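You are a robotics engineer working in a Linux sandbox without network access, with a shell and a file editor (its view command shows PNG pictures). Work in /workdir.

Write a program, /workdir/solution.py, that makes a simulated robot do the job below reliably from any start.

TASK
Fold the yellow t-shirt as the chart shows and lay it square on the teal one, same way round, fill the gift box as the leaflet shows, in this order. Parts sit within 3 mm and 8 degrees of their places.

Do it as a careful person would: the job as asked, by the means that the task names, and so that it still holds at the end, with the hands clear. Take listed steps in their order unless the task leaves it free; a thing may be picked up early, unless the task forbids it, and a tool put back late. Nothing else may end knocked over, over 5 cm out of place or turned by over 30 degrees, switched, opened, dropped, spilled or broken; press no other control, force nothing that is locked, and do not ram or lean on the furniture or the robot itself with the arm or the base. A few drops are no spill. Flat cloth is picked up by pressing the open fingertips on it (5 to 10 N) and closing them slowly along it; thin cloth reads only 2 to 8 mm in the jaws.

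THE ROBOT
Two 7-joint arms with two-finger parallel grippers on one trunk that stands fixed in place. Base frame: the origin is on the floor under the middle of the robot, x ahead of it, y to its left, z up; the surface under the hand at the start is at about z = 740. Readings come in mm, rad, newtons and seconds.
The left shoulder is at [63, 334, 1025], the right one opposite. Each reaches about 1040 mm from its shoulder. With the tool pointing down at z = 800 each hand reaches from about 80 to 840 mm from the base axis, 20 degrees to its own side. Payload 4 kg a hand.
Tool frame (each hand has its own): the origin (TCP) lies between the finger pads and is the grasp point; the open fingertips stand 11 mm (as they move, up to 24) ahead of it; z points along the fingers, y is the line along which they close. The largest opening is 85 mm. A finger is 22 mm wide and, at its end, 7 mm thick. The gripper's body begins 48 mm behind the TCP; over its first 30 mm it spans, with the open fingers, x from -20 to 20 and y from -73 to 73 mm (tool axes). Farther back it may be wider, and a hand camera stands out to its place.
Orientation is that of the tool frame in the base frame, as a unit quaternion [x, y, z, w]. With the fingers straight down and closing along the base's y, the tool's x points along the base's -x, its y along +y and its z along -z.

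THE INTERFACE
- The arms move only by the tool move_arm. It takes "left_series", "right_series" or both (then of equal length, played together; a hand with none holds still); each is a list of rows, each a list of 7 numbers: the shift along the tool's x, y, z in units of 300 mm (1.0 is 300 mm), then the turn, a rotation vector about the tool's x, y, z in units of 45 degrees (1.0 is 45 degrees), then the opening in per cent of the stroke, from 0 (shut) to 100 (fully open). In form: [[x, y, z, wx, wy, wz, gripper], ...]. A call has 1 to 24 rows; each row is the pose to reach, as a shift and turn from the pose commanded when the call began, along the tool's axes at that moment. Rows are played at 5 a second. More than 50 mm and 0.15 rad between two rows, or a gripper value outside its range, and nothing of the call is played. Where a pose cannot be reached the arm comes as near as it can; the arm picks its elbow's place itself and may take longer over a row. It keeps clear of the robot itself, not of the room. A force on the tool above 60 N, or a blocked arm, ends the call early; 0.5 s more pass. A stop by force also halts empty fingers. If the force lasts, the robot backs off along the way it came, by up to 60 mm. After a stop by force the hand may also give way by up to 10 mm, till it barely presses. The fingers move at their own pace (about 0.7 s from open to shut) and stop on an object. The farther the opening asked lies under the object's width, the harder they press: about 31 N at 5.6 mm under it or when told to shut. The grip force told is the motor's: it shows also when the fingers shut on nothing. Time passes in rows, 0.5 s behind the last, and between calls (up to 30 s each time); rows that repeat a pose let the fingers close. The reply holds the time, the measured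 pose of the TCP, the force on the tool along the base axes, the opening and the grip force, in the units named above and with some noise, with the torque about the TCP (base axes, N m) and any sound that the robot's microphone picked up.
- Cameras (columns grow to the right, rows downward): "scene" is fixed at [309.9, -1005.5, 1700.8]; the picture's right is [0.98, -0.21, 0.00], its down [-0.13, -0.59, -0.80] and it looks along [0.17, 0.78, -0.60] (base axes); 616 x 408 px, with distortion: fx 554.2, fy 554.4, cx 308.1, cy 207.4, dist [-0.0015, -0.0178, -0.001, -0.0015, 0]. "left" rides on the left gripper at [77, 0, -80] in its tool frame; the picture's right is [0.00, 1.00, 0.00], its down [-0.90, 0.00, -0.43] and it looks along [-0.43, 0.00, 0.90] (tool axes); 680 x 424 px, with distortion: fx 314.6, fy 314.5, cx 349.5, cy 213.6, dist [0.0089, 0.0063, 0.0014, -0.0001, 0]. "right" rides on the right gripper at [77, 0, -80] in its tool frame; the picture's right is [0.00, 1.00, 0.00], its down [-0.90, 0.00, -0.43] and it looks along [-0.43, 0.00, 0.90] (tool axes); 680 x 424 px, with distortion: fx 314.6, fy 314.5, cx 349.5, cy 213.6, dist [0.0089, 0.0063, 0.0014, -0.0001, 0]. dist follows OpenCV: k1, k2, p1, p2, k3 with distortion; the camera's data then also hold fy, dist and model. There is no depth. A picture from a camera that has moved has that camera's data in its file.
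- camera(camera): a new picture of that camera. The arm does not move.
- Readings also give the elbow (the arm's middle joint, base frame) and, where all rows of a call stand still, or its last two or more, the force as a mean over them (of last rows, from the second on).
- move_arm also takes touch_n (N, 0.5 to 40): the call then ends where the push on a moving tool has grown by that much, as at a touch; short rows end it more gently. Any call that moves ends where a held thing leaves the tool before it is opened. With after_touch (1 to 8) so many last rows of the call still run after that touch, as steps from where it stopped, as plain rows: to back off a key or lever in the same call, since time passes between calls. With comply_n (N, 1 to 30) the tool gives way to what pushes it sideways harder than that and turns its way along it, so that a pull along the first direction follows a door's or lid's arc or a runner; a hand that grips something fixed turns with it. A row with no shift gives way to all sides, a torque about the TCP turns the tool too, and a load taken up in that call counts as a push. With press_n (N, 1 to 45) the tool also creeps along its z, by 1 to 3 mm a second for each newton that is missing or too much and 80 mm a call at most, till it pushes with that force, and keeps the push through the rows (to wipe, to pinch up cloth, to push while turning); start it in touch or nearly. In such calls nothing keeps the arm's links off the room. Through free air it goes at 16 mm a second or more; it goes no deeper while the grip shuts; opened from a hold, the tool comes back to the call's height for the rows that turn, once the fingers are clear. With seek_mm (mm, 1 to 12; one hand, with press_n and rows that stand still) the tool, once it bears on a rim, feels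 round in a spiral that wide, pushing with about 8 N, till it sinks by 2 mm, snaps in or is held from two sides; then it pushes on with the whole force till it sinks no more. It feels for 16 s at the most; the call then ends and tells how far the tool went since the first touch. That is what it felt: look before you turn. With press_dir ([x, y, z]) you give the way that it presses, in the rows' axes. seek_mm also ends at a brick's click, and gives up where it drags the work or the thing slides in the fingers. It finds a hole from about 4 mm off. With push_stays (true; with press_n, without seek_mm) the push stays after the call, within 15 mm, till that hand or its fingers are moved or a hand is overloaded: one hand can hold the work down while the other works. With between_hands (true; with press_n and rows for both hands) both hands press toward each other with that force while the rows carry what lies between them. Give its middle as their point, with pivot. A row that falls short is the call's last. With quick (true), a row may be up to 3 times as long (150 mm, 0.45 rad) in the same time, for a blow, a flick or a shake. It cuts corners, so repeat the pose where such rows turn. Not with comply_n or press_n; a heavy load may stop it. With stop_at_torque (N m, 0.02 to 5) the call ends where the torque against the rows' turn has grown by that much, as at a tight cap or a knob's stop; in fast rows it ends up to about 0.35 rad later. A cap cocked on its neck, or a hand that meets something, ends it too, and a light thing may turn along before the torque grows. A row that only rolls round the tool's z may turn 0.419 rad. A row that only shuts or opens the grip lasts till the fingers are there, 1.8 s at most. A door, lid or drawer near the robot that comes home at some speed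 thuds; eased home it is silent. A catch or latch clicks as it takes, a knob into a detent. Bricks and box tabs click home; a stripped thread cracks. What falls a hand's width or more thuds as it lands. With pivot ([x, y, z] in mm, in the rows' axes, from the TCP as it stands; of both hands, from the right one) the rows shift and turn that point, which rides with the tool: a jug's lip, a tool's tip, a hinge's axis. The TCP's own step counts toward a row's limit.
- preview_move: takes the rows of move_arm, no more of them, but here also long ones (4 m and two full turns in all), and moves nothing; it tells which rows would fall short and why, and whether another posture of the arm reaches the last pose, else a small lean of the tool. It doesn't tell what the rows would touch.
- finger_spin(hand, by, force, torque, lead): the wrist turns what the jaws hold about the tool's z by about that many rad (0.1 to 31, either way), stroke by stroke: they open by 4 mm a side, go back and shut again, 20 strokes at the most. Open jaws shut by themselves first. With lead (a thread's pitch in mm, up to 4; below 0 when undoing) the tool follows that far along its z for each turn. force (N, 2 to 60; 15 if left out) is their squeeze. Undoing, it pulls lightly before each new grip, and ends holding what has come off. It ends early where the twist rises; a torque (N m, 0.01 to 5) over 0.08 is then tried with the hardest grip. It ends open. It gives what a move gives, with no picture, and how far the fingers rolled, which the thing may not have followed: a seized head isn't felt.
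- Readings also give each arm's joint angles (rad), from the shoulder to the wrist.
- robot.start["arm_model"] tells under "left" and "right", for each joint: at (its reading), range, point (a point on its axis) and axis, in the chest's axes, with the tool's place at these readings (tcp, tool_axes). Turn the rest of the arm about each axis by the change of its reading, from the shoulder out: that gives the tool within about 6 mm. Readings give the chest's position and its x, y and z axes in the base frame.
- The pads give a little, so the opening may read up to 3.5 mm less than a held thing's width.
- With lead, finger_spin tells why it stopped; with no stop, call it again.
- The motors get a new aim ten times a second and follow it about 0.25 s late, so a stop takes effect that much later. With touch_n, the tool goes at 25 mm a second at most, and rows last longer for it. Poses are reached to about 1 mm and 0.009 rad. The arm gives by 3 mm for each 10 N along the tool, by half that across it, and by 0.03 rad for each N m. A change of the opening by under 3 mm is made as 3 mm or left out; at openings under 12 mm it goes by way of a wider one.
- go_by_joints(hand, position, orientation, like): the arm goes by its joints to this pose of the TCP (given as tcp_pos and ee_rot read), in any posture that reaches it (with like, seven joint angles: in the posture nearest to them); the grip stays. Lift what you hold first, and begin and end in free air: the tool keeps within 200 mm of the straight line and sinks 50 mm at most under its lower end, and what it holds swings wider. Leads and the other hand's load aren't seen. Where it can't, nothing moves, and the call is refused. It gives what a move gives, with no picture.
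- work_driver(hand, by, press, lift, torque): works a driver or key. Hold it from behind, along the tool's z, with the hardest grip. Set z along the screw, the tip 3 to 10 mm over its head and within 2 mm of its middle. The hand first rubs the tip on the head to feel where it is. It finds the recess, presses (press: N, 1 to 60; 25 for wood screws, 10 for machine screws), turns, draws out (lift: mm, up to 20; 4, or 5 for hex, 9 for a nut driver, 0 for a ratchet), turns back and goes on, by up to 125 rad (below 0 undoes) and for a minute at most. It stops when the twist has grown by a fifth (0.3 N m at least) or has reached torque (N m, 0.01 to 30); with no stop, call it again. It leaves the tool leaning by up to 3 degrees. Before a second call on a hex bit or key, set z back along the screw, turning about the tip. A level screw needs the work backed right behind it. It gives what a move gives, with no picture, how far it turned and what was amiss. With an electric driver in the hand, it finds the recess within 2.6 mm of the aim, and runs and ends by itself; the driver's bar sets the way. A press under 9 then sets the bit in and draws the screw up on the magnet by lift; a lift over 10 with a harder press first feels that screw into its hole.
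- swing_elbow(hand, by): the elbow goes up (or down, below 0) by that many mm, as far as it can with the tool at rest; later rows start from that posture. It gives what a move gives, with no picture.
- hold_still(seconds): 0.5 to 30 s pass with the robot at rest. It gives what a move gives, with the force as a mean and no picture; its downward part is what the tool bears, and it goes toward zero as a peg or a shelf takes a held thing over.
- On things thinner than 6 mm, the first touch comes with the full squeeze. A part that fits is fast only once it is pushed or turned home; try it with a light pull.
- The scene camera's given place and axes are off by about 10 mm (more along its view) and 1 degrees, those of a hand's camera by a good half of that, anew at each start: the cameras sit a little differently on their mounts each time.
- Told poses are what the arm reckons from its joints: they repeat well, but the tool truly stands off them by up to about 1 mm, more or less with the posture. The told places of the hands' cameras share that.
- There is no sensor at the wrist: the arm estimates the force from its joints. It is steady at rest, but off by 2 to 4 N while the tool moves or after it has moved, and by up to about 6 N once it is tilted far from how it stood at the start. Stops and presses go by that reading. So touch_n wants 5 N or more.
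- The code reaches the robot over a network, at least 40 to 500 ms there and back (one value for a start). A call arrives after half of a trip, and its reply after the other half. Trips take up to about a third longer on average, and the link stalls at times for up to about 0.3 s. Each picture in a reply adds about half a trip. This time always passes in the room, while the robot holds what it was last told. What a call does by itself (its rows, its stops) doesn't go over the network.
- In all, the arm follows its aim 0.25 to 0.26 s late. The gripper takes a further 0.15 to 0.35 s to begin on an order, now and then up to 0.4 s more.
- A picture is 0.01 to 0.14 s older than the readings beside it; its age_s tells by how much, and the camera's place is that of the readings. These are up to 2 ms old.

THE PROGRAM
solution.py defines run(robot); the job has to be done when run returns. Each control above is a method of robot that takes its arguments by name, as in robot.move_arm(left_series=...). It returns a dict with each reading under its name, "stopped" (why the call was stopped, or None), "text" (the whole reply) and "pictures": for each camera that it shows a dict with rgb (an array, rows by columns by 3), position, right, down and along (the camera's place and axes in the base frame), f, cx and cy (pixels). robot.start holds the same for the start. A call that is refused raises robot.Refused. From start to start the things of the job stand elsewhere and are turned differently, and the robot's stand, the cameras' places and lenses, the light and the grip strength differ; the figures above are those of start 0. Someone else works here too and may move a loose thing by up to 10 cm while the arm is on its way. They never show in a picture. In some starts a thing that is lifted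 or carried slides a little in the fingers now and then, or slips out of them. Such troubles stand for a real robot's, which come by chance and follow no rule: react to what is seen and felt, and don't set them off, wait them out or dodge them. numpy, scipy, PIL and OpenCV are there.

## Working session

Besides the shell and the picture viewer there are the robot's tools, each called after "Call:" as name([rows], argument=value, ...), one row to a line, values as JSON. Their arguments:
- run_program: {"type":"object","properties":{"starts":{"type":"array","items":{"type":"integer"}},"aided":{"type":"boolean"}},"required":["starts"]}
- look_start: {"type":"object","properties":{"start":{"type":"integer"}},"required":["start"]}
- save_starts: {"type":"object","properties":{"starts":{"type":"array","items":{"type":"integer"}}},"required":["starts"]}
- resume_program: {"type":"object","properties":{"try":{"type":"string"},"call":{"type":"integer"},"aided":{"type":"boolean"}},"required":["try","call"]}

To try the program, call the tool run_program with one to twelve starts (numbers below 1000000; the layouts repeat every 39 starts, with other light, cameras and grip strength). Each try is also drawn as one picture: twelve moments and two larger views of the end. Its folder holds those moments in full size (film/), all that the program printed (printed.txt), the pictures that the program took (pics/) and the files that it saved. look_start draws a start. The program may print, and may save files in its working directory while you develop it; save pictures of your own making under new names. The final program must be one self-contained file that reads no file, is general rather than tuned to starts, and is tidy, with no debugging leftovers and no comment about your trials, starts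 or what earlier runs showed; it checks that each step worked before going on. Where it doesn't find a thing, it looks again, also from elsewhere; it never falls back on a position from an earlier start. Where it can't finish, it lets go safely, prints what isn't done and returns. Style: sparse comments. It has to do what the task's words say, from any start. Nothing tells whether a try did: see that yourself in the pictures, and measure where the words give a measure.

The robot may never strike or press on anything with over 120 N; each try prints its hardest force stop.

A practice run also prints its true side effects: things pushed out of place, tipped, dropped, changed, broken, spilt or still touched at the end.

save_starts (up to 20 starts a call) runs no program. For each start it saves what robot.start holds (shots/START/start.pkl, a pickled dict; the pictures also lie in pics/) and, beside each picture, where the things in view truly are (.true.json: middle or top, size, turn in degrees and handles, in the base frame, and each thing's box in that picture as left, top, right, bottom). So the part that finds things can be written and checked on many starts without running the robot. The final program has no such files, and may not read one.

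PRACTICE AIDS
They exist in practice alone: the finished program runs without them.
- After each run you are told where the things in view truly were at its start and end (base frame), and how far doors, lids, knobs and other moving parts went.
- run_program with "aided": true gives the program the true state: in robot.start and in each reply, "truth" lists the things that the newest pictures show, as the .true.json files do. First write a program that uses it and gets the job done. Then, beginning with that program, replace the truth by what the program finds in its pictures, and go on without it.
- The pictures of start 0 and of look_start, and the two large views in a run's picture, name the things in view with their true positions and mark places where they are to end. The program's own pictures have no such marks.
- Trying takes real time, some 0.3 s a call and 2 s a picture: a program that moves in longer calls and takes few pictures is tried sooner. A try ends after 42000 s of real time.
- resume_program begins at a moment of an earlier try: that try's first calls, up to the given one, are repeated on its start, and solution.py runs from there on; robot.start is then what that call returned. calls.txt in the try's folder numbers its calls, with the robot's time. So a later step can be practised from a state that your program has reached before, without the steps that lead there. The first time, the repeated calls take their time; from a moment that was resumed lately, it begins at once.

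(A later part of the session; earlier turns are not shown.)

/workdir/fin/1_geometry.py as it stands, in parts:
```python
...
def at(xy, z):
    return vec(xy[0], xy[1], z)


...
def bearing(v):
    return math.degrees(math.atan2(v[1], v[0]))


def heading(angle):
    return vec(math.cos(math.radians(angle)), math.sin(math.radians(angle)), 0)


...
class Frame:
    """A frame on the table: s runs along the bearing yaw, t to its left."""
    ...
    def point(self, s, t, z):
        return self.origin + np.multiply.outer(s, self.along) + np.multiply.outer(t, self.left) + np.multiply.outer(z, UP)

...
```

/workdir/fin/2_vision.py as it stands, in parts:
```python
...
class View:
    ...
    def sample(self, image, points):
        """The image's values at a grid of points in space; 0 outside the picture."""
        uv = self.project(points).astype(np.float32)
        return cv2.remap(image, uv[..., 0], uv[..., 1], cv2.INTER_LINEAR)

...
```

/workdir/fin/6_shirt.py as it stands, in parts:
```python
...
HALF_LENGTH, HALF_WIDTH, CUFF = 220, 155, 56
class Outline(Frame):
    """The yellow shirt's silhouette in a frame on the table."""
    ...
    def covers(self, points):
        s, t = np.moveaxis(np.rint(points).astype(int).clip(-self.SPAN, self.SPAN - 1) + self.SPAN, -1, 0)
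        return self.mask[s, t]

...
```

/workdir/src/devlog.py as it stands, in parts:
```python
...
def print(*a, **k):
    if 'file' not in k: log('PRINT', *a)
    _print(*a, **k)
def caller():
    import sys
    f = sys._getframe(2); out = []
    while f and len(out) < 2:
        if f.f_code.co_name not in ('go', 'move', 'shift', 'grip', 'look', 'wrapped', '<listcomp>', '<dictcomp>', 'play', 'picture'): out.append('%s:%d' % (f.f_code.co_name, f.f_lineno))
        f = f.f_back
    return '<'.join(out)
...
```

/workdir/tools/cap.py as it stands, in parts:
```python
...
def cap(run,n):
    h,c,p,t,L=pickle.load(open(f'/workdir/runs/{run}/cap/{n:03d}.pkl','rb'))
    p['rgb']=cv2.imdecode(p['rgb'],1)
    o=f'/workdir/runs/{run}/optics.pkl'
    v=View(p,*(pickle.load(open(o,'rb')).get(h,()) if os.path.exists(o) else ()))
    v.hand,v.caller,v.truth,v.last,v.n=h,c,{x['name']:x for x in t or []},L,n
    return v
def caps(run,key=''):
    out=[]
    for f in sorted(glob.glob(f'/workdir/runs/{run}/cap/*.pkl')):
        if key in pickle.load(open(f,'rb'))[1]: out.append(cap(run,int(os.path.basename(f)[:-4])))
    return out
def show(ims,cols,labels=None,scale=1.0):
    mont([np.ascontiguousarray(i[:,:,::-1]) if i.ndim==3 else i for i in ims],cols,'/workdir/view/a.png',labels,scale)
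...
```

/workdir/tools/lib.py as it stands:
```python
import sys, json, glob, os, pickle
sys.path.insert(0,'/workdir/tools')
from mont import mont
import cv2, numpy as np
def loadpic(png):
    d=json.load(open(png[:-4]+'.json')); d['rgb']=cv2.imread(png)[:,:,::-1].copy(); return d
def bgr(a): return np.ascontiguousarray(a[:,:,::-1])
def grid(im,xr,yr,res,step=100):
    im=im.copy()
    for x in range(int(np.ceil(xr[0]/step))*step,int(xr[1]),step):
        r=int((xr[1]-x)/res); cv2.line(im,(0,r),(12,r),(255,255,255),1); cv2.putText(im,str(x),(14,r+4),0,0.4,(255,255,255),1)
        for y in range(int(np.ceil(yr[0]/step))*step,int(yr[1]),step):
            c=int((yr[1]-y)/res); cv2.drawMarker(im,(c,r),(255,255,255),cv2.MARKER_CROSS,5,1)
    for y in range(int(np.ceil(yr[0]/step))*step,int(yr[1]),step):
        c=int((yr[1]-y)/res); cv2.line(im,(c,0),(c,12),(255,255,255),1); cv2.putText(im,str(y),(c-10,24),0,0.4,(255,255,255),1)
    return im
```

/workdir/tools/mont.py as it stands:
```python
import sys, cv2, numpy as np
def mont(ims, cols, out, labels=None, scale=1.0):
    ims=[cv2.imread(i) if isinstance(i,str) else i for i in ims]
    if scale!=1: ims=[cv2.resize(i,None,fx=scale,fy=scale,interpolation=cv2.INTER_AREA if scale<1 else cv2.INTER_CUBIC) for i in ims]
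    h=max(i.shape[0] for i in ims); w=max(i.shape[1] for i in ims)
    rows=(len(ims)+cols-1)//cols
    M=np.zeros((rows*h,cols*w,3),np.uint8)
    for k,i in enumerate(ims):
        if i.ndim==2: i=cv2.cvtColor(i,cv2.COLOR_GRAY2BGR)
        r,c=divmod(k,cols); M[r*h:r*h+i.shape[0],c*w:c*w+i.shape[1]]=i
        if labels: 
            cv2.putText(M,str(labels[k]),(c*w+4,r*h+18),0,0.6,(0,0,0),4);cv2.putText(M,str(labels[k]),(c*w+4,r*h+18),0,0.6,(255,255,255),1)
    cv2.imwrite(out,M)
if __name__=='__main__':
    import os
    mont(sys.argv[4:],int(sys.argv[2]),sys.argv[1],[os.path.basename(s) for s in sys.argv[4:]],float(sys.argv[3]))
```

```bash
cd /workdir; for s in 3 5 12 15; do echo == $s; sed -n '/^front/,$p' runs/026_start$s/log.txt | grep -v -E 'preview every|came ' | grep -E -v '^[0-9]+ t[0-9]+ r[0-9]+ (move|go_b) travel' | cut -c1-330 | head -$([ $s = 12 ] && echo 130 || echo 22); done
```

```text
== 3
front 245.0 end 495.0 line 245.0 box [719.2, -229.6, 0.0]
cuff 0.0 [597.1, 318.5, 740.0] 3.62
    choose ('left', 0, np.float64(4.0), 0)
57 t112 r95 move pinch:1031<hang_by_cuff:1080 | l [603.1, 318.7, 811.2] F[-1, -3, 2] w34.1 g0 e1311
58 t113 r101 move pinch:1032<hang_by_cuff:1080 | l [603.7, 318.5, 767.7] F[-1, -3, 4] w34.1 g0 e1290
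59 t114 r120 move pinch:1037<hang_by_cuff:1080 | l [604.0, 318.9, 768.6] F[-1, -4, 8] w5.5 g23 e1290
60 t115 r133 move pinch:1038<hang_by_cuff:1080 | l [603.6, 318.3, 772.4] F[0, -4, 3] w5.5 g24 e1292
61 t117 r153 move carry:1055<hang_by_cuff:1082 | l [602.5, 318.8, 1000.6] F[-2, -3, 2] w5.5 g24 e1367
62 t123 r251 move carry:1055<hang_by_cuff:1083 | l [555.2, 299.7, 1549.8] F[-3, -2, 3] w5.5 g24 e1442 | r [448.4, 210.7, 1100.6] F[-3, 0, 0] w85.1 g0 e1419
63 t124 r260 move carry:1055<hang_by_cuff:1083 | l [555.2, 299.7, 1549.8] F[-3, -2, 2] w5.5 g24 e1442 | r [448.4, 210.7, 1100.6] F[-3, 0, 0] w85.1 g0 e1419
64 t125 r280 move lowest_tip:1091<run:1330 | r [448.4, 210.7, 1100.6] F[-3, 0, 0] w85.1 g0 e1419
66 t127 r346 move lowest_tip:1091<run:1330 | r [505.3, 156.2, 1100.6] F[-3, 0, -1] w85.1 g0 e1393
68 t129 r382 move lowest_tip:1091<run:1330 | r [582.3, 132.6, 1099.8] F[-1, 0, 2] w85.1 g0 e1280
    lowest_tip [569.7, 271.1, 1144.3] [[634.0, 293.0, 1283.0], [625.0, 347.0, 1131.0], [588.0, 292.0, 1134.0], [592.0, 299.0, 1536.0], [653.0, 234.0, 1344.0]] 1565.0 0.12
70 t133 r417 move lay_by_cuffs:1103<run:1333 | r [570.1, 160.8, 1160.0] F[-3, -3, 0] w47.3 g0 e1182
71 t134 r448 move lay_by_cuffs:1104<run:1333 | r [569.9, 271.6, 1149.5] F[-3, 0, 0] w47.3 g0 e1176
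72 t136 r483 move lay_by_cuffs:1105<run:1333 | r [569.9, 271.3, 1149.5] F[-3, 0, 0] w0.0 g20 e1176
== 5
front 300.0 end 445.0 line 195.0 box [767.8, -282.0, 0.0]
cuff 0.0 [724.1, 285.2, 740.0] -37.17
    choose ('left', 3, np.float64(-37.0), 0)
54 t96 r84 move pinch:1031<hang_by_cuff:1080 | l [729.0, 281.7, 812.1] F[0, 0, 2] w34.4 g0 e1218
55 t97 r92 move pinch:1032<hang_by_cuff:1080 | l [728.8, 281.5, 767.4] F[0, -1, 3] w34.4 g0 e1199
56 t99 r120 move pinch:1037<hang_by_cuff:1080 | l [729.3, 281.3, 768.6] F[1, -1, 5] w5.9 g20 e1202
57 t100 r131 move pinch:1038<hang_by_cuff:1080 | l [728.4, 281.8, 772.4] F[-1, -1, 1] w5.9 g20 e1204
58 t102 r149 move carry:1055<hang_by_cuff:1082 | l [728.4, 281.8, 1000.6] F[0, -1, 0] w5.6 g19 e1276
59 t108 r248 move carry:1055<hang_by_cuff:1083 | l [554.5, 299.8, 1550.1] F[-4, 0, -1] w5.2 g18 e1442 | r [448.5, 210.8, 1100.7] F[1, 2, 2] w85.1 g0 e1417
60 t108 r256 move carry:1055<hang_by_cuff:1083 | l [554.5, 299.8, 1550.1] F[-4, 0, -1] w5.2 g18 e1442 | r [448.5, 210.8, 1100.7] F[1, 2, 2] w85.1 g0 e1417
61 t109 r267 move lowest_tip:1091<run:1330 | r [448.5, 210.8, 1100.7] F[1, 2, 2] w85.1 g0 e1417
63 t112 r319 move lowest_tip:1091<run:1330 | r [505.0, 156.3, 1100.8] F[1, 1, 4] w85.1 g0 e1397
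65 t113 r360 move lowest_tip:1091<run:1330 | r [582.4, 132.9, 1099.7] F[0, 2, 2] w85.1 g0 e1286
    lowest_tip [584.1, 280.9, 1133.2] [[613.0, 267.0, 1278.0], [633.0, 333.0, 1127.0], [584.0, 288.0, 1128.0], [583.0, 302.0, 1539.0], [647.0, 242.0, 1335.0]] 1563.0 0.11
67 t117 r401 move lay_by_cuffs:1103<run:1333 | r [584.1, 170.6, 1148.5] F[2, 1, 3] w47.2 g0 e1184
68 t118 r416 move lay_by_cuffs:1104<run:1333 | r [583.8, 281.0, 1138.4] F[3, 1, 3] w47.2 g0 e1176
69 t121 r453 move lay_by_cuffs:1105<run:1333 | r [584.1, 280.8, 1138.4] F[3, 1, 3] w2.3 g26 e1176
70 t124 r501 move carry:1055<lay_by_cuffs:1107 | l [599.5, 344.8, 1300.1] F[-1, -1, 0] w5.2 g18 e1429 | r [599.9, 44.3, 1130.0] F[1, 2, 2] w2.3 g25 e1354
71 t126 r531 move carry:1055<lay_by_cuffs:1109 | l [808.9, 395.9, 1096.3] F[-2, 2, 0] w5.2 g18 e1320 | r [806.5, -12.5, 1094.0] F[1, 2, 3] w2.3 g26 e1301
72 t128 r543 move carry:1055<lay_by_cuffs:1109 | l [783.8, 397.3, 1018.5] F[-1, -1, 0] w5.2 g18 e1282 | r [780.0, -12.3, 1016.6] F[1, 3, 1] w2.3 g26 e1275
73 t130 r600 move carry:1055<lay_by_cuffs:1109 | l [519.8, 397.8, 830.1] F[-1, -1, 1] w4.9 g18 e1362 | r [519.4, -7.5, 829.9] F[1, 1, 0] w2.3 g26 e1295
74 t132 r660 move carry:1055<lay_by_cuffs:1109 | l [419.9, 397.7, 789.8] F[0, -1, 3] w4.9 g17 e1377 | r [419.8, -7.8, 790.0] F[0, 1, 1] w2.3 g26 e1319
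== 12
front 195.0 end 345.0 line 95.0 box [671.0, -381.1, 0.0]
55 t128 r101 go_b home:552<travel:565 | r [414.7, -304.6, 1040.4] F[-1, -3, -1] w85.0 g0 e1440
cuff 0.02 [512.9, 132.4, 740.0] -12.7
    choose ('left', 1, np.float64(-13.0), 0)
60 t135 r106 move pinch:1031<hang_by_cuff:1080 | l [518.9, 130.5, 811.2] F[-3, -1, -2] w33.9 g0 e1342
61 t136 r112 move pinch:1032<hang_by_cuff:1080 | l [519.1, 131.5, 767.4] F[-1, 1, -1] w33.9 g0 e1319
62 t138 r132 move pinch:1037<hang_by_cuff:1080 | l [519.6, 131.2, 768.8] F[0, 0, 1] w5.1 g36 e1320
63 t139 r146 move pinch:1038<hang_by_cuff:1080 | l [518.7, 131.4, 772.3] F[-1, 1, -3] w5.1 g35 e1322
64 t142 r217 move carry:1055<hang_by_cuff:1082 | l [518.3, 131.0, 999.9] F[-2, 0, -2] w5.1 g36 e1396
65 t149 r334 move carry:1055<hang_by_cuff:1083 | l [554.9, 300.1, 1550.1] F[-3, -5, -6] w4.7 g36 e1442 | r [448.9, 210.3, 1100.0] F[1, -2, 0] w85.0 g0 e1418
66 t150 r363 move carry:1055<hang_by_cuff:1083 | l [555.0, 300.1, 1549.8] F[-3, -5, -6] w4.7 g36 e1442 | r [448.9, 210.2, 1100.1] F[1, -2, 0] w85.0 g0 e1418
67 t152 r383 move lowest_tip:1091<run:1330 | r [448.9, 210.2, 1100.0] F[1, -2, 0] w85.0 g0 e1418
69 t155 r417 move lowest_tip:1091<run:1330 | r [505.2, 156.1, 1100.2] F[0, -1, 0] w85.0 g0 e1395
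71 t158 r465 move lowest_tip:1091<run:1330 | r [582.2, 133.7, 1099.9] F[1, -2, -1] w85.0 g0 e1285
    lowest_tip [568.5, 264.2, 1143.4] [[633.0, 268.0, 1286.0], [629.0, 339.0, 1134.0], [579.0, 268.0, 1140.0], [586.0, 301.0, 1543.0], [661.0, 258.0, 1346.0]] 1566.0 0.12
73 t162 r520 move lay_by_cuffs:1103<run:1333 | r [568.2, 153.8, 1158.6] F[0, -3, 1] w47.2 g0 e1185
74 t164 r540 move lay_by_cuffs:1104<run:1333 | r [567.8, 264.3, 1148.4] F[1, -2, 1] w47.2 g0 e1181
75 t170 r700 move lay_by_cuffs:1105<run:1333 | r [568.2, 264.1, 1148.4] F[1, -2, 1] w2.0 g13 e1181
76 t174 r758 move carry:1055<lay_by_cuffs:1107 | l [600.1, 245.1, 1300.0] F[0, -1, -4] w4.3 g36 e1429 | r [599.9, -53.5, 1129.9] F[0, -2, 0] w1.6 g12 e1342
77 t177 r793 move carry:1055<lay_by_cuffs:1109 | l [711.1, 297.2, 1099.3] F[-1, -2, -3] w4.3 g35 e1327 | r [708.4, -109.9, 1097.6] F[0, -1, 1] w1.6 g13 e1309
78 t179 r820 move carry:1055<lay_by_cuffs:1109 | l [685.1, 297.5, 1019.8] F[-2, 0, -2] w4.3 g36 e1302 | r [683.1, -107.9, 1019.0] F[-2, -3, 0] w1.6 g13 e1272
79 t182 r876 move carry:1055<lay_by_cuffs:1109 | l [415.1, 297.7, 830.2] F[0, -2, -2] w4.3 g36 e1400 | r [414.8, -107.8, 830.1] F[0, -2, 2] w1.6 g12 e1346
80 t183 r899 move carry:1055<lay_by_cuffs:1109 | l [318.5, 297.2, 790.3] F[-2, 1, 0] w4.3 g36 e1391 | r [314.2, -108.0, 789.7] F[2, -1, 1] w1.6 g13 e1367
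81 t186 r944 move leave:1061<lay_by_cuffs:1110 | l [318.5, 297.2, 790.1] F[-1, 1, 0] w42.5 g0 e1391 | r [314.6, -107.9, 789.5] F[2, -1, 0] w42.5 g0 e1366
82 t187 r966 move leave:1062<lay_by_cuffs:1110 | l [318.5, 297.2, 790.2] F[-2, 1, 0] w42.5 g0 e1391 | r [314.6, -107.9, 789.5] F[2, -1, 1] w42.5 g0 e1366
83 t188 r979 move rise:545<leave:1063 | l [318.8, 297.1, 859.7] F[-1, -1, -4] w42.5 g0 e1424 | r [315.0, -107.8, 859.4] F[0, -2, 0] w42.5 g0 e1394
85 t194 r983 go_b home:552<travel:565 | r [415.1, -304.7, 1040.4] F[0, 0, 2] w85.0 g0 e1440
laid [[600.0, 302.0, 745.0], [623.0, 39.0, 742.0], [333.0, -110.0, 751.0], [323.0, 290.0, 743.0], [432.0, 72.0, 759.0]] 772.0 0.68
    choose ('left', 5, np.float64(-51.0), 0) ('right', 4, np.float64(69.0), 0)
88 t200 r987 move pinch:1031<lay_by_hem:1118 | l [593.3, 297.1, 812.7] F[-2, 1, -3] w33.9 g0 e1323 | r [634.7, 30.5, 812.3] F[0, -2, 1] w33.5 g0 e1197
89 t202 r996 move pinch:1032<lay_by_hem:1118 | l [592.9, 297.4, 767.2] F[-1, 0, -2] w33.9 g0 e1300 | r [634.8, 31.7, 767.3] F[1, -2, 5] w33.5 g1 e1176
90 t210 r1087 move pinch:1034<lay_by_hem:1118 | l [581.9, 288.6, 766.7] F[-2, 2, 1] w2.7 g7 e1306 | r [620.2, 36.9, 767.9] F[1, -2, 4] w2.3 g36 e1186
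91 t211 r1097 move pinch:1038<lay_by_hem:1118 | l [581.2, 288.5, 772.6] F[0, 1, -2] w2.7 g7 e1309 | r [620.0, 37.1, 772.5] F[0, -1, -1] w2.3 g36 e1188
92 t212 r1110 move squeeze:1024<pinch:1039 | l [581.5, 288.6, 772.7] F[0, 1, -2] w2.3 g36 e1309
93 t216 r1134 move carry:1055<lay_by_hem:1122 | l [485.7, 226.5, 1003.0] F[0, -1, -3] w2.3 g36 e1422 | r [484.5, -35.5, 1003.6] F[0, -1, -1] w2.3 g36 e1382
94 t220 r1165 move carry:1055<lay_by_hem:1122 | l [229.9, 225.5, 1209.4] F[-1, 1, -4] w2.3 g36 e1429 | r [230.1, -35.7, 1207.8] F[-1, -2, -2] w2.3 g36 e1445
95 t225 r1198 move carry:1055<lay_by_hem:1122 | l [679.4, 225.6, 786.0] F[-1, 1, -1] w2.3 g36 e1252 | r [679.7, -35.5, 785.2] F[-1, 0, -1] w2.3 g36 e1189
96 t227 r1208 move leave:1061<lay_by_hem:1123 | l [679.5, 225.6, 786.1] F[-1, 1, -1] w34.3 g0 e1252 | r [679.7, -35.5, 785.4] F[-1, 0, -1] w34.3 g0 e1189
97 t228 r1213 move leave:1062<lay_by_hem:1123 | l [714.4, 226.1, 778.1] F[-4, 1, -3] w34.3 g0 e1217 | r [714.9, -35.3, 777.5] F[0, -3, 0] w34.3 g0 e1144
98 t230 r1216 move rise:545<leave:1063 | l [715.1, 226.1, 847.2] F[-1, 0, -2] w34.3 g0 e1245 | r [714.9, -35.9, 847.7] F[1, -2, 0] w34.3 g0 e1186
FLAT [485.5, 94.9, 0.0] -0.77 0 141823
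   sides [[148, -155], [198, -206], [165, -161], [159, -159], [157, -156]] ends -218.0 220.0 [[700.0, 241.0, 746.0], [681.0, -44.0, 750.0], [384.0, -85.0, 741.0], [392.0, 260.0, 741.0], [278.0, 99.0, 742.0]] 768.0 0.95
    choose ('left', 16, np.float64(-1.0), 36) ('right', 42, np.float64(29.0), 24)
102 t241 r1223 move pinch:1031<fold_side:1190 | l [683.2, 234.5, 813.1] F[-2, 0, -1] w33.9 g0 e1331 | r [400.9, 284.5, 813.9] F[-2, -3, 2] w33.9 g0 e1267
103 t242 r1228 move pinch:1032<fold_side:1190 | l [683.2, 235.2, 768.1] F[-1, -2, -1] w33.9 g0 e1301 | r [401.5, 283.0, 769.1] F[1, 0, 2] w33.9 g0 e1247
104 t249 r1282 move pinch:1034<fold_side:1190 | l [683.4, 219.5, 768.4] F[0, 0, -1] w2.3 g36 e1300 | r [408.4, 271.6, 769.4] F[0, 0, 1] w3.9 g36 e1253
105 t250 r1296 move pinch:1038<fold_side:1190 | l [683.0, 220.0, 773.7] F[-1, -3, -4] w2.3 g35 e1304 | r [407.5, 272.0, 775.0] F[-1, -2, -1] w3.5 g36 e1256
106 t255 r1336 move follow:1142<fold_side:1191 | l [681.8, 145.6, 794.1] F[-2, 1, -2] w2.3 g36 e1304 | r [405.5, 123.3, 795.0] F[-1, 0, 1] w3.5 g36 e1338
    crease 86.0
    crease 86.0
109 t258 r1360 move leave:1061<fold_side:1198 | l [681.8, 145.5, 794.1] F[-2, 1, -2] w25.7 g0 e1304 | r [405.9, 124.0, 794.7] F[-1, -1, 0] w25.7 g0 e1337
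110 t260 r1372 move leave:1062<fold_side:1198 | l [681.6, 106.6, 787.0] F[-2, -1, -4] w25.7 g0 e1289 | r [405.2, 84.0, 786.2] F[-1, -1, 1] w25.7 g0 e1345
111 t262 r1376 move rise:545<leave:1063 | l [681.3, 105.8, 857.0] F[-2, -1, -3] w25.7 g0 e1327 | r [405.2, 83.6, 856.5] F[-2, -2, 0] w25.7 g0 e1379
113 t267 r1379 go_b home:552<travel:565 | l [417.4, 94.9, 1270.7] F[-2, 0, -2] w84.6 g0 e1440
114 t268 r1380 go_b home:552<travel:565 | r [414.5, -304.5, 1040.0] F[-3, 0, 0] w85.0 g0 e1440
   sides [[84, -148], [83, -203], [86, -156], [93, -153], [94, -150]] ends -217.0 219.0 [[701.0, 135.0, 753.0], [679.0, -39.0, 751.0], [386.0, -85.0, 741.0], [381.0, 127.0, 758.0], [278.0, 101.0, 742.0]] 785.0 0.72
    choose ('left', 4, np.float64(-1.0), 4) ('right', 4, np.float64(-1.0), 0)
117 t274 r1384 move pinch:1031<fold_side:1190 | l [684.1, -37.2, 812.2] F[-1, -2, -2] w33.9 g0 e1170 | r [406.0, -95.4, 812.0] F[-1, -2, -1] w33.9 g0 e1369
118 t276 r1390 move pinch:1032<fold_side:1190 | l [684.1, -37.3, 766.9] F[0, 0, -3] w33.5 g0 e1150 | r [405.5, -96.0, 767.3] F[1, -3, 4] w34.3 g1 e1346
119 t283 r1449 move pinch:1034<fold_side:1190 | l [684.5, -22.9, 767.2] F[-2, -1, -2] w3.5 g18 e1163 | r [406.1, -80.8, 768.2] F[0, -2, 3] w4.7 g14 e1344
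120 t284 r1463 move pinch:1038<fold_side:1190 | l [684.7, -22.0, 773.3] F[-2, -1, -2] w3.1 g36 e1166 | r [406.0, -81.1, 773.0] F[0, -1, -1] w3.9 g36 e1347
121 t288 r1503 move follow:1142<fold_side:1191 | l [684.4, 25.0, 792.2] F[-2, 0, -1] w3.1 g36 e1204 | r [407.8, 66.7, 791.9] F[0, -2, 1] w3.9 g36 e1277
    crease 93.0
    crease 84.0
124 t291 r1526 move carry:1055<fold_side:1197 | l [685.5, 41.4, 793.1] F[-1, -2, -3] w3.1 g36 e1212 | r [407.5, 59.5, 791.8] F[1, 0, 0] w3.9 g36 e1277
    crease 85.0
    crease 85.0
127 t294 r1553 move carry:1055<fold_side:1197 | r [407.9, 54.8, 792.0] F[1, 1, 0] w3.9 g36 e1277
    crease 85.0
    crease 85.0
130 t297 r1585 move carry:1055<fold_side:1197 | r [408.0, 48.5, 791.8] F[0, 1, 0] w3.9 g36 e1277
131 t298 r1600 move leave:1061<fold_side:1198 | l [685.4, 41.3, 792.8] F[-1, -1, -3] w25.4 g0 e1211 | r [407.9, 48.7, 791.7] F[1, 2, 0] w26.1 g0 e1277
132 t300 r1611 move leave:1062<fold_side:1198 | l [686.0, 80.9, 784.7] F[-2, 0, -3] w25.4 g0 e1224 | r [408.2, 89.2, 784.0] F[1, -4, 2] w26.1 g0 e1270
133 t302 r1623 move rise:545<leave:1063 | l [686.3, 81.4, 855.3] F[-2, 0, -2] w25.4 g0 e1252 | r [408.2, 88.4, 855.1] F[0, -2, 0] w26.1 g0 e1319
135 t310 r1627 go_b home:552<travel:565 | r [415.4, -304.5, 1039.8] F[-2, -1, -1] w84.6 g0 e1440
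   sides [[83, -83], [83, -83], [86, -88], [91, -91], [92, -96]] ends -216.0 220.0 [[702.0, 132.0, 753.0], [684.0, 44.0, 756.0], [395.0, 74.0, 763.0], [374.0, 135.0, 754.0], [278.0, 102.0, 742.0]] 788.0 0.51
    choose ('left', 25, np.float64(89.0), 0) ('right', 32, np.float64(89.0), 28)
138 t315 r1632 move pinch:1031<fold_hem:1212 | l [695.2, 165.1, 811.2] F[-2, 0, -2] w34.3 g0 e1221 | r [692.9, 13.7, 813.6] F[-1, -3, -1] w33.5 g0 e1180
139 t317 r1635 move pinch:1032<fold_hem:1212 | l [695.8, 164.9, 766.7] F[0, -2, 1] w34.3 g0 e1200 | r [693.3, 13.9, 769.6] F[-1, -1, 1] w33.5 g0 e1155
140 t319 r1653 move pinch:1034<fold_hem:1212 | l [682.0, 165.4, 768.8] F[1, -1, 1] w5.9 g14 e1215 | r [678.5, 13.7, 770.1] F[2, 0, 2] w4.7 g10 e1169
141 t321 r1685 move pinch:1038<fold_hem:1212 | l [681.2, 164.9, 773.3] F[-2, 2, -2] w4.3 g36 e1216 | r [677.7, 13.6, 774.1] F[0, -1, -1] w4.7 g9 e1168
142 t322 r1704 move squeeze:1024<pinch:1039 | r [677.8, 13.7, 774.3] F[0, -1, -1] w3.9 g36 e1168
143 t326 r1750 move follow:1142<fold_hem:1213 | l [322.1, 164.0, 815.5] F[-1, -1, -1] w4.3 g36 e1408 | r [321.7, 25.9, 815.7] F[0, -5, 2] w3.9 g36 e1369
144 t328 r1766 move leave:1061<fold_hem:1214 | l [322.6, 163.9, 815.8] F[0, 0, -1] w34.3 g0 e1408 | r [321.5, 25.8, 815.4] F[0, -4, 2] w33.9 g0 e1368
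145 t330 r1767 move leave:1062<fold_hem:1214 | l [278.0, 164.9, 810.3] F[-1, -2, -3] w34.3 g0 e1415 | r [276.7, 26.5, 809.7] F[0, -2, 2] w33.9 g0 e1377
146 t331 r1767 move rise:545<leave:1063 | l [277.6, 165.0, 879.7] F[0, 1, -1] w34.3 g0 e1439 | r [276.6, 26.5, 879.8] F[1, -1, 0] w33.9 g0 e1405
   sides [[84, -90], [84, -92], [88, -91]] ends -210.0 5.0 [[280.0, 118.0, 743.0], [280.0, 52.0, 746.0], [397.0, 73.0, 763.0], [378.0, 136.0, 749.0], [286.0, 102.0, 742.0]] 789.0 0.26
150 t346 r1778 go_b home:552<travel:565 | l [380.4, 539.2, 1039.6] F[-2, 0, -3] w85.0 g0 e1437
    choose ('right', 4, np.float64(89.0), 0)
152 t350 r1782 move pinch:1031<turn_over:1233 | r [479.9, 93.1, 818.0] F[2, -2, 1] w42.9 g0 e1271
153 t353 r1802 move pinch:1032<turn_over:1233 | r [480.3, 93.4, 772.7] F[-1, -2, 3] w42.9 g0 e1250
154 t355 r1831 move pinch:1034<turn_over:1233 | r [463.7, 93.7, 772.9] F[3, -2, 4] w3.9 g36 e1258
155 t356 r1849 move pinch:1038<turn_over:1233 | r [462.8, 93.5, 777.9] F[3, -3, 1] w3.9 g36 e1261
156 t358 r1874 move follow:1142<turn_over:1234 | r [413.8, 94.4, 902.9] F[-2, -1, 1] w3.9 g36 e1331
157 t360 r1895 move carry:1055<turn_over:1239 | r [373.5, 94.3, 1094.5] F[1, -1, 0] w3.9 g36 e1376
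158 t364 r1925 move carry:1055<turn_over:1241 | r [656.8, -325.1, 1074.9] F[0, -2, 0] w3.9 g36 e1323
159 t367 r1948 move carry:1055<turn_over:1241 | r [783.1, -326.1, 1008.9] F[0, -3, 0] w3.9 g35 e1283
160 t370 r2005 move carry:1055<turn_over:1241 | r [592.2, -326.1, 819.1] F[4, -2, 2] w3.9 g36 e1312
161 t372 r2027 move leave:1061<turn_over:1242 | r [592.5, -326.0, 819.3] F[3, -2, 2] w33.9 g0 e1312
162 t374 r2037 move leave:1062<turn_over:1242 | r [547.7, -325.7, 820.0] F[1, -4, -1] w33.9 g0 e1336
163 t375 r2043 move rise:545<leave:1063 | r [547.2, -326.2, 889.9] F[0, -2, 0] w33.9 g0 e1363
164 t380 r2046 move run:1348<<module>:75 | l [580.6, -40.6, 906.7] F[-3, -2, -3] w85.0 g0 e1102 | r [587.6, -325.1, 1026.1] F[-1, -3, 2] w85.0 g0 e1427
END [668.2, -326.1, 0.0] {'name': 'yellow t-shirt', 'centre': [699.0, -327.0, 789.0], 'corners': [[805.0, -269.0, 782.0], [613.0, -241.0, 776.0], [582.0, -351.0, 785.0], [717.0, -437.0, 777.0]], 'top_z': 830.0, 'own_corners': [[727.0, -300.0, 766.0], [725.0, -395.0, 766.0], [772.0, -395.0, 770.0], [752.0, -249.0, 766.0]], 'lies_
== 15
front 190.0 end 695.0 line 342.2 box [670.0, -28.8, 0.0]
cuff 0.0 [537.2, 573.8, 740.0] -43.35
    choose ('left', 7, np.float64(-43.0), 0)
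66 t105 r91 move pinch:1031<hang_by_cuff:1080 | l [542.8, 569.1, 812.4] F[0, 0, 0] w34.4 g0 e1319
67 t106 r97 move pinch:1032<hang_by_cuff:1080 | l [542.2, 569.8, 767.3] F[-1, 1, 4] w34.4 g0 e1296
68 t112 r162 move pinch:1037<hang_by_cuff:1080 | l [542.6, 569.8, 768.8] F[-1, 1, 4] w6.7 g8 e1297
69 t113 r182 move pinch:1038<hang_by_cuff:1080 | l [541.9, 569.7, 772.6] F[0, 1, 0] w6.7 g8 e1299
70 t114 r220 move squeeze:1024<pinch:1039 | l [541.9, 569.7, 772.6] F[0, 1, 0] w5.2 g32 e1299
71 t116 r248 move carry:1055<hang_by_cuff:1082 | l [541.6, 569.4, 1001.2] F[1, 1, 1] w5.2 g33 e1373
72 t121 r355 move carry:1055<hang_by_cuff:1083 | l [553.7, 299.6, 1550.4] F[-1, 3, 0] w5.2 g31 e1440 | r [449.8, 213.6, 1099.7] F[-1, -1, -1] w85.3 g0 e1419
73 t122 r373 move carry:1055<hang_by_cuff:1083 | l [553.6, 299.6, 1550.5] F[-1, 3, 0] w5.2 g31 e1440 | r [449.8, 213.6, 1099.7] F[-1, -1, -1] w85.3 g0 e1419
74 t123 r385 move lowest_tip:1091<run:1330 | r [449.8, 213.6, 1099.7] F[-1, -1, -1] w85.3 g0 e1419
76 t125 r411 move lowest_tip:1091<run:1330 | r [505.4, 158.5, 1099.9] F[0, 0, 0] w85.3 g0 e1389
78 t127 r434 move lowest_tip:1091<run:1330 | r [582.8, 135.8, 1099.6] F[-1, 1, 0] w85.3 g0 e1273
    lowest_tip [580.4, 255.0, 1142.2] [[637.0, 274.0, 1285.0], [610.0, 353.0, 1131.0], [594.0, 260.0, 1139.0], [585.0, 301.0, 1544.0], [668.0, 266.0, 1345.0]] 1565.0 0.13
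80 t130 r495 move lay_by_cuffs:1103<run:1333 | r [581.3, 148.2, 1156.8] F[0, -1, -2] w47.2 g0 e1167
81 t132 r515 move lay_by_cuffs:1104<run:1333 | r [580.9, 258.3, 1145.3] F[-1, -2, 0] w47.2 g0 e1164
82 t134 r542 move lay_by_cuffs:1105<run:1333 | r [580.9, 258.2, 1145.6] F[-1, -2, 0] w2.3 g44 e1165
83 t137 r615 move carry:1055<lay_by_cuffs:1107 | l [600.0, 491.8, 1299.9] F[0, 0, -1] w4.8 g30 e1402 | r [600.8, 195.5, 1128.7] F[-1, 1, 0] w2.3 g44 e1317
84 t139 r693 move carry:1055<lay_by_cuffs:1109 | l [703.4, 542.0, 1100.0] F[-1, 2, 1] w4.8 g30 e1320 | r [700.2, 134.8, 1094.3] F[-1, 1, 1] w2.3 g44 e1299
85 t140 r715 move carry:1055<lay_by_cuffs:1109 | l [677.8, 544.6, 1021.8] F[1, 1, 1] w4.8 g30 e1281 | r [672.2, 136.0, 1017.1] F[-1, 0, 0] w2.3 g44 e1276
86 t143 r749 move carry:1055<lay_by_cuffs:1109 | l [410.3, 544.7, 830.4] F[2, 0, 1] w4.8 g30 e1374 | r [410.2, 139.7, 829.8] F[0, 1, 1] w2.3 g44 e1276
```

View /workdir/runs/026_start12/film.png

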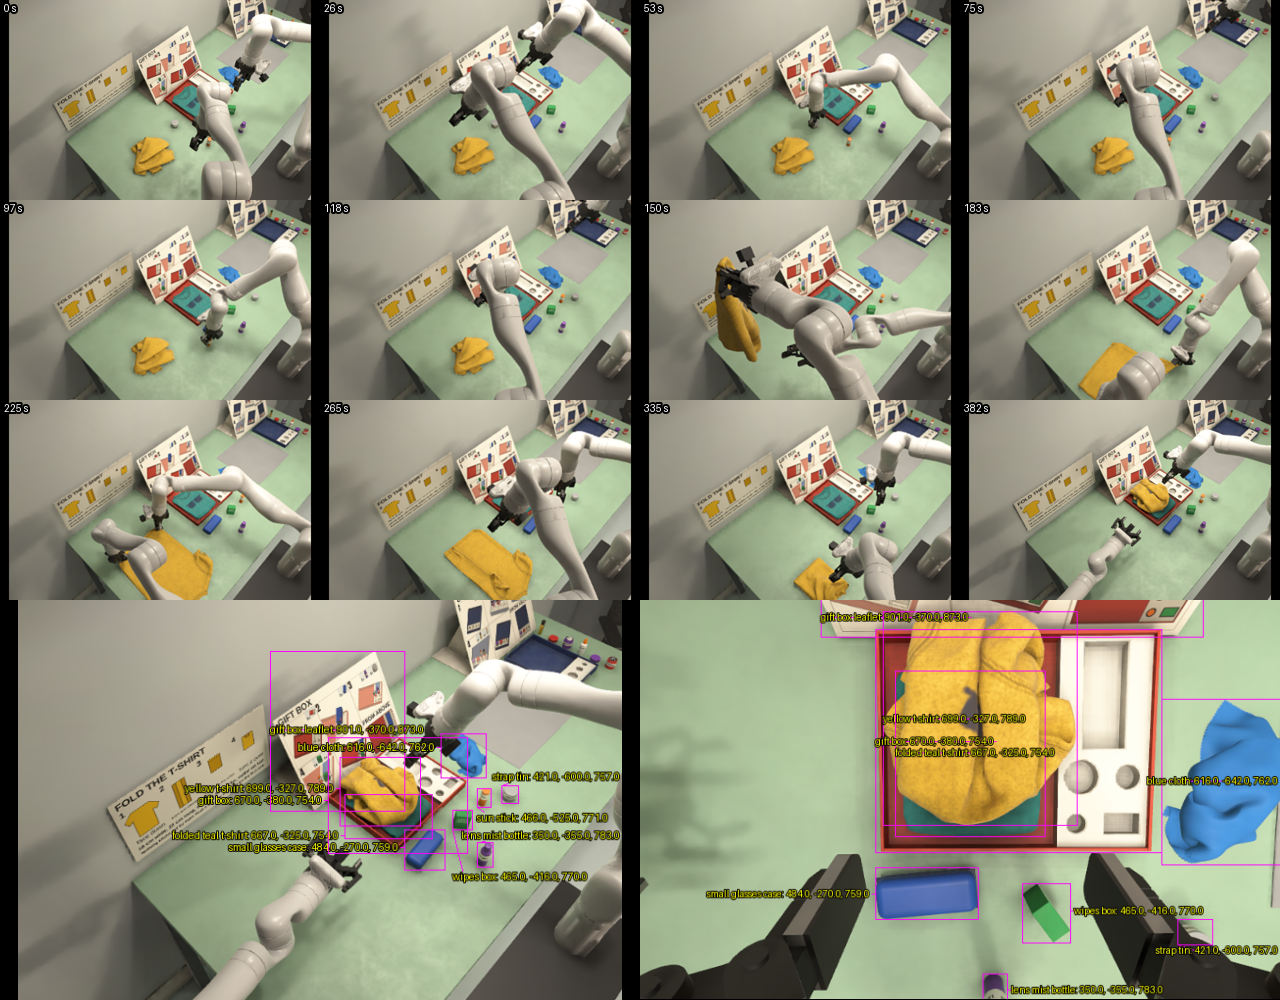

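```bash
cd /workdir && rm -f view/a.png; python3 - <<'E'
exec(open('tools/cap.py').read().split("import os\nif __name__")[0])
vs=caps('026_start12','overlook')[2:]+caps('026_start12','run:')[-2:]
vs=[v for v in vs]
seen=set();vs=[v for v in vs if not (v.n in seen or seen.add(v.n))]
vs+=caps('026_start5','overlook')[2:]+caps('026_start15','overlook')[2:]
show([v.rgb for v in vs],3,['%d %s'%(v.n,v.caller.split('<')[0]) for v in vs],0.9)
E
```

```text
(no output)
```

View /workdir/view/a.png

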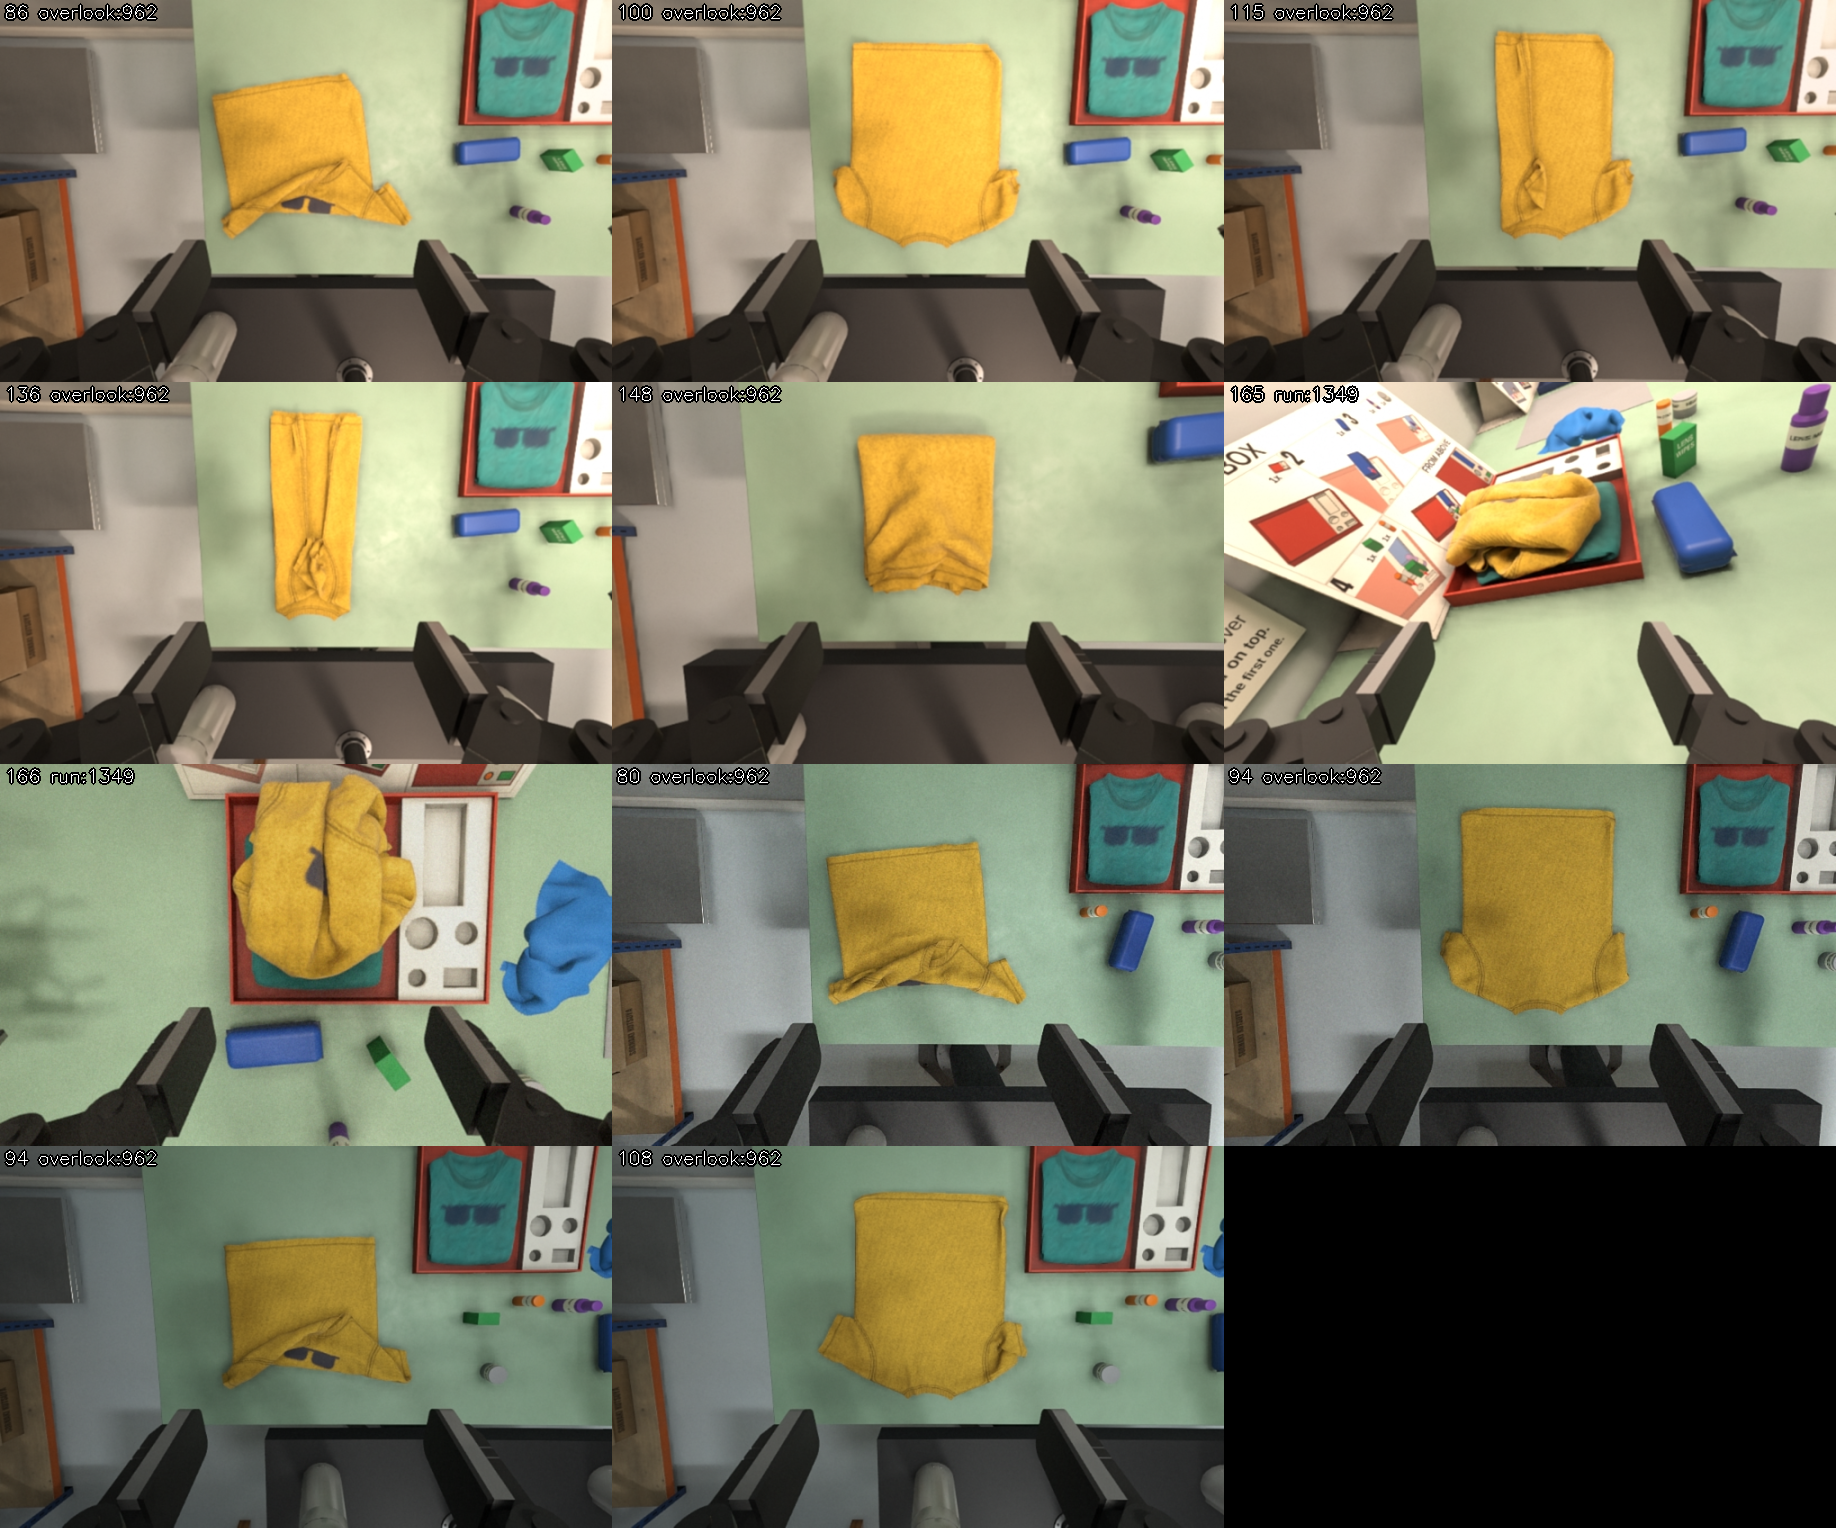

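```bash
cd /workdir && grep '^END' runs/026_start12/log.txt; python3 - <<'E'
exec(open('tools/cap.py').read().split("import os\nif __name__")[0])
for run,n,place in (('026_start5',94,(610,195)),('026_start15',108,(500,342)),('026_start12',100,(505,95))):
    v=cap(run,n); self=Outline(v,at(place,740),0)
    corners = cv2.approxPolyDP(cv2.convexHull(self.edge.astype(np.float32)), 9, True)[:, 0]
    print(run,corners.tolist())
    a, d = np.mgrid[-200:201:5, 15:130:5]
    for p, q in zip(corners, np.roll(corners, -1, 0)):
        inward = bearing(q - p) + 90
        cloth = self.covers((p + q) / 2 + a[..., None] * heading(inward - 90)[:2] + d[..., None] * heading(inward)[:2])
        print('  ',round(np.linalg.norm(q-p)),cloth[np.abs(a) < 105].mean().round(2),cloth[np.abs(a) > HALF_WIDTH + 20].mean().round(2))
E
cat tools/t12.py | head -60
```

```text
END [668.2, -326.1, 0.0] {'name': 'yellow t-shirt', 'centre': [699.0, -327.0, 789.0], 'corners': [[805.0, -269.0, 782.0], [613.0, -241.0, 776.0], [582.0, -351.0, 785.0], [717.0, -437.0, 777.0]], 'top_z': 830.0, 'own_corners': [[727.0, -300.0, 766.0], [725.0, -395.0, 766.0], [772.0, -395.0, 770.0], [752.0, -249.0, 766.0]], 'lies_open': 0.26, 'neck': [770.0, -325.0, 766.0]}
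026_start5 [[-171.0, 180.0], [-238.0, 46.0], [-237.0, -58.0], [-162.0, -202.0], [196.0, -158.0], [203.0, 77.0], [189.0, 155.0], [-100.0, 207.0]]
   150 0.99 0.2
   104 0.98 0.4
   162 0.99 0.23
   361 0.98 0.8
   235 1.0 0.38
   79 0.77 0.43
   294 0.9 0.46
   76 0.87 0.08
026_start15 [[-140.0, -216.0], [191.0, -158.0], [202.0, 91.0], [184.0, 151.0], [-126.0, 243.0], [-139.0, 234.0], [-237.0, 47.0], [-240.0, -49.0], [-197.0, -143.0]]
   336 0.92 0.59
   249 1.0 0.1
   63 0.76 0.33
   323 0.8 0.53
   16 0.6 0.12
   211 0.98 0.36
   96 0.98 0.42
   103 0.97 0.09
   93 0.82 0.23
026_start12 [[-165.0, -192.0], [-95.0, -208.0], [179.0, -147.0], [199.0, -126.0], [200.0, 148.0], [-67.0, 204.0], [-166.0, 185.0], [-237.0, 54.0], [-239.0, -49.0]]
   72 0.86 0.19
   281 0.94 0.54
   29 0.82 0.0
   274 1.0 0.0
   273 0.94 0.48
   101 0.9 0.23
   149 0.99 0.19
   103 0.98 0.4
   161 1.0 0.2
exec(open('/workdir/tools/mock.py').read())
fix=(np.array([-1.32664165e-02,4.75141239e-05,-3.09301954e-03,-4.48864015e-01,6.18914775e+00,6.24494699e+00]),)
for bx,by,quiet in ((720,-230,False),(670,-380,True),(670,-30,True),(770,-80,True),(770,-280,True)):
    print('=====',bx,by)
    m,arms,b=world(bx,by,quiet); place=vec(b.front+280,b.line,740)
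    def see(pic,at0,**k):
        m.pic=moved(pic,at(place-at0,0)); return overlook(b,place,**k)
    try:
        o=see(raw('023_start16',35),vec(570,333,0),z=1080); _,p,inw=o.cuffs()[0]
        hang_by_cuff(arms,p,inw)
        for a in VIEWS: arms.move('right',*side_view(a))
        lay_by_cuffs(b,vec(590,270,1125))
        body=see(raw('023_start16',64),vec(490,289,0)).body(); lay_by_hem(b,body)
        body=see(raw('024_start3',97),vec(558,242,0)).body()
        for k in (1,-1):
            fold_side(b,body,k); see(raw('024_start3',97),vec(558,242,0))
        o=see(raw('024_start3',139),vec(558,242,0)); fold_hem(b,Outline(o.view,place,-1))
        for hands in (HANDS,('right',)):
            o=see(loadpic('data/017/133_left.png'),vec(540,240,0))
            if len(hands)==1: arms.travel({'left':park('left')})
            turn_over(b,Outline(o.view,body.origin,body.yaw),Frame((bx-3,by+55),0),hands)
    except Fault as f: print('FAULT',f, [x.name for x in __import__('traceback').extract_tb(f.__traceback__)])
```

```bash
cd /workdir && rm -f view/a.png; ls runs/026_start12 runs/026_start12/film; python3 - <<'E'
exec(open('tools/cap.py').read().split("import os\nif __name__")[0])
run='026_start12'
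ims=[];lab=[]
for n in (100,115,136,148):
    v=cap(run,n); f=Frame((485,95),0)
    s,t=np.mgrid[60:-280:-0.75,255:-255:-0.75]
    ims.append(v.sample(v.rgb,f.point(s,t,755))[:424]); lab.append(str(n))
for n in (108,123):
    ims.append(cap(run,n).rgb); lab.append(str(n))
show(ims,2,lab,1.0)
E
```

```text
runs/026_start12:
calls.txt
cap
film
film.png
log.txt
optics.pkl
pics
printed.txt
solution.py

runs/026_start12/film:
00_0s.png
01_26s.png
02_53s.png
03_75s.png
04_97s.png
05_118s.png
06_150s.png
07_183s.png
08_225s.png
09_265s.png
10_335s.png
11_382s.png
```

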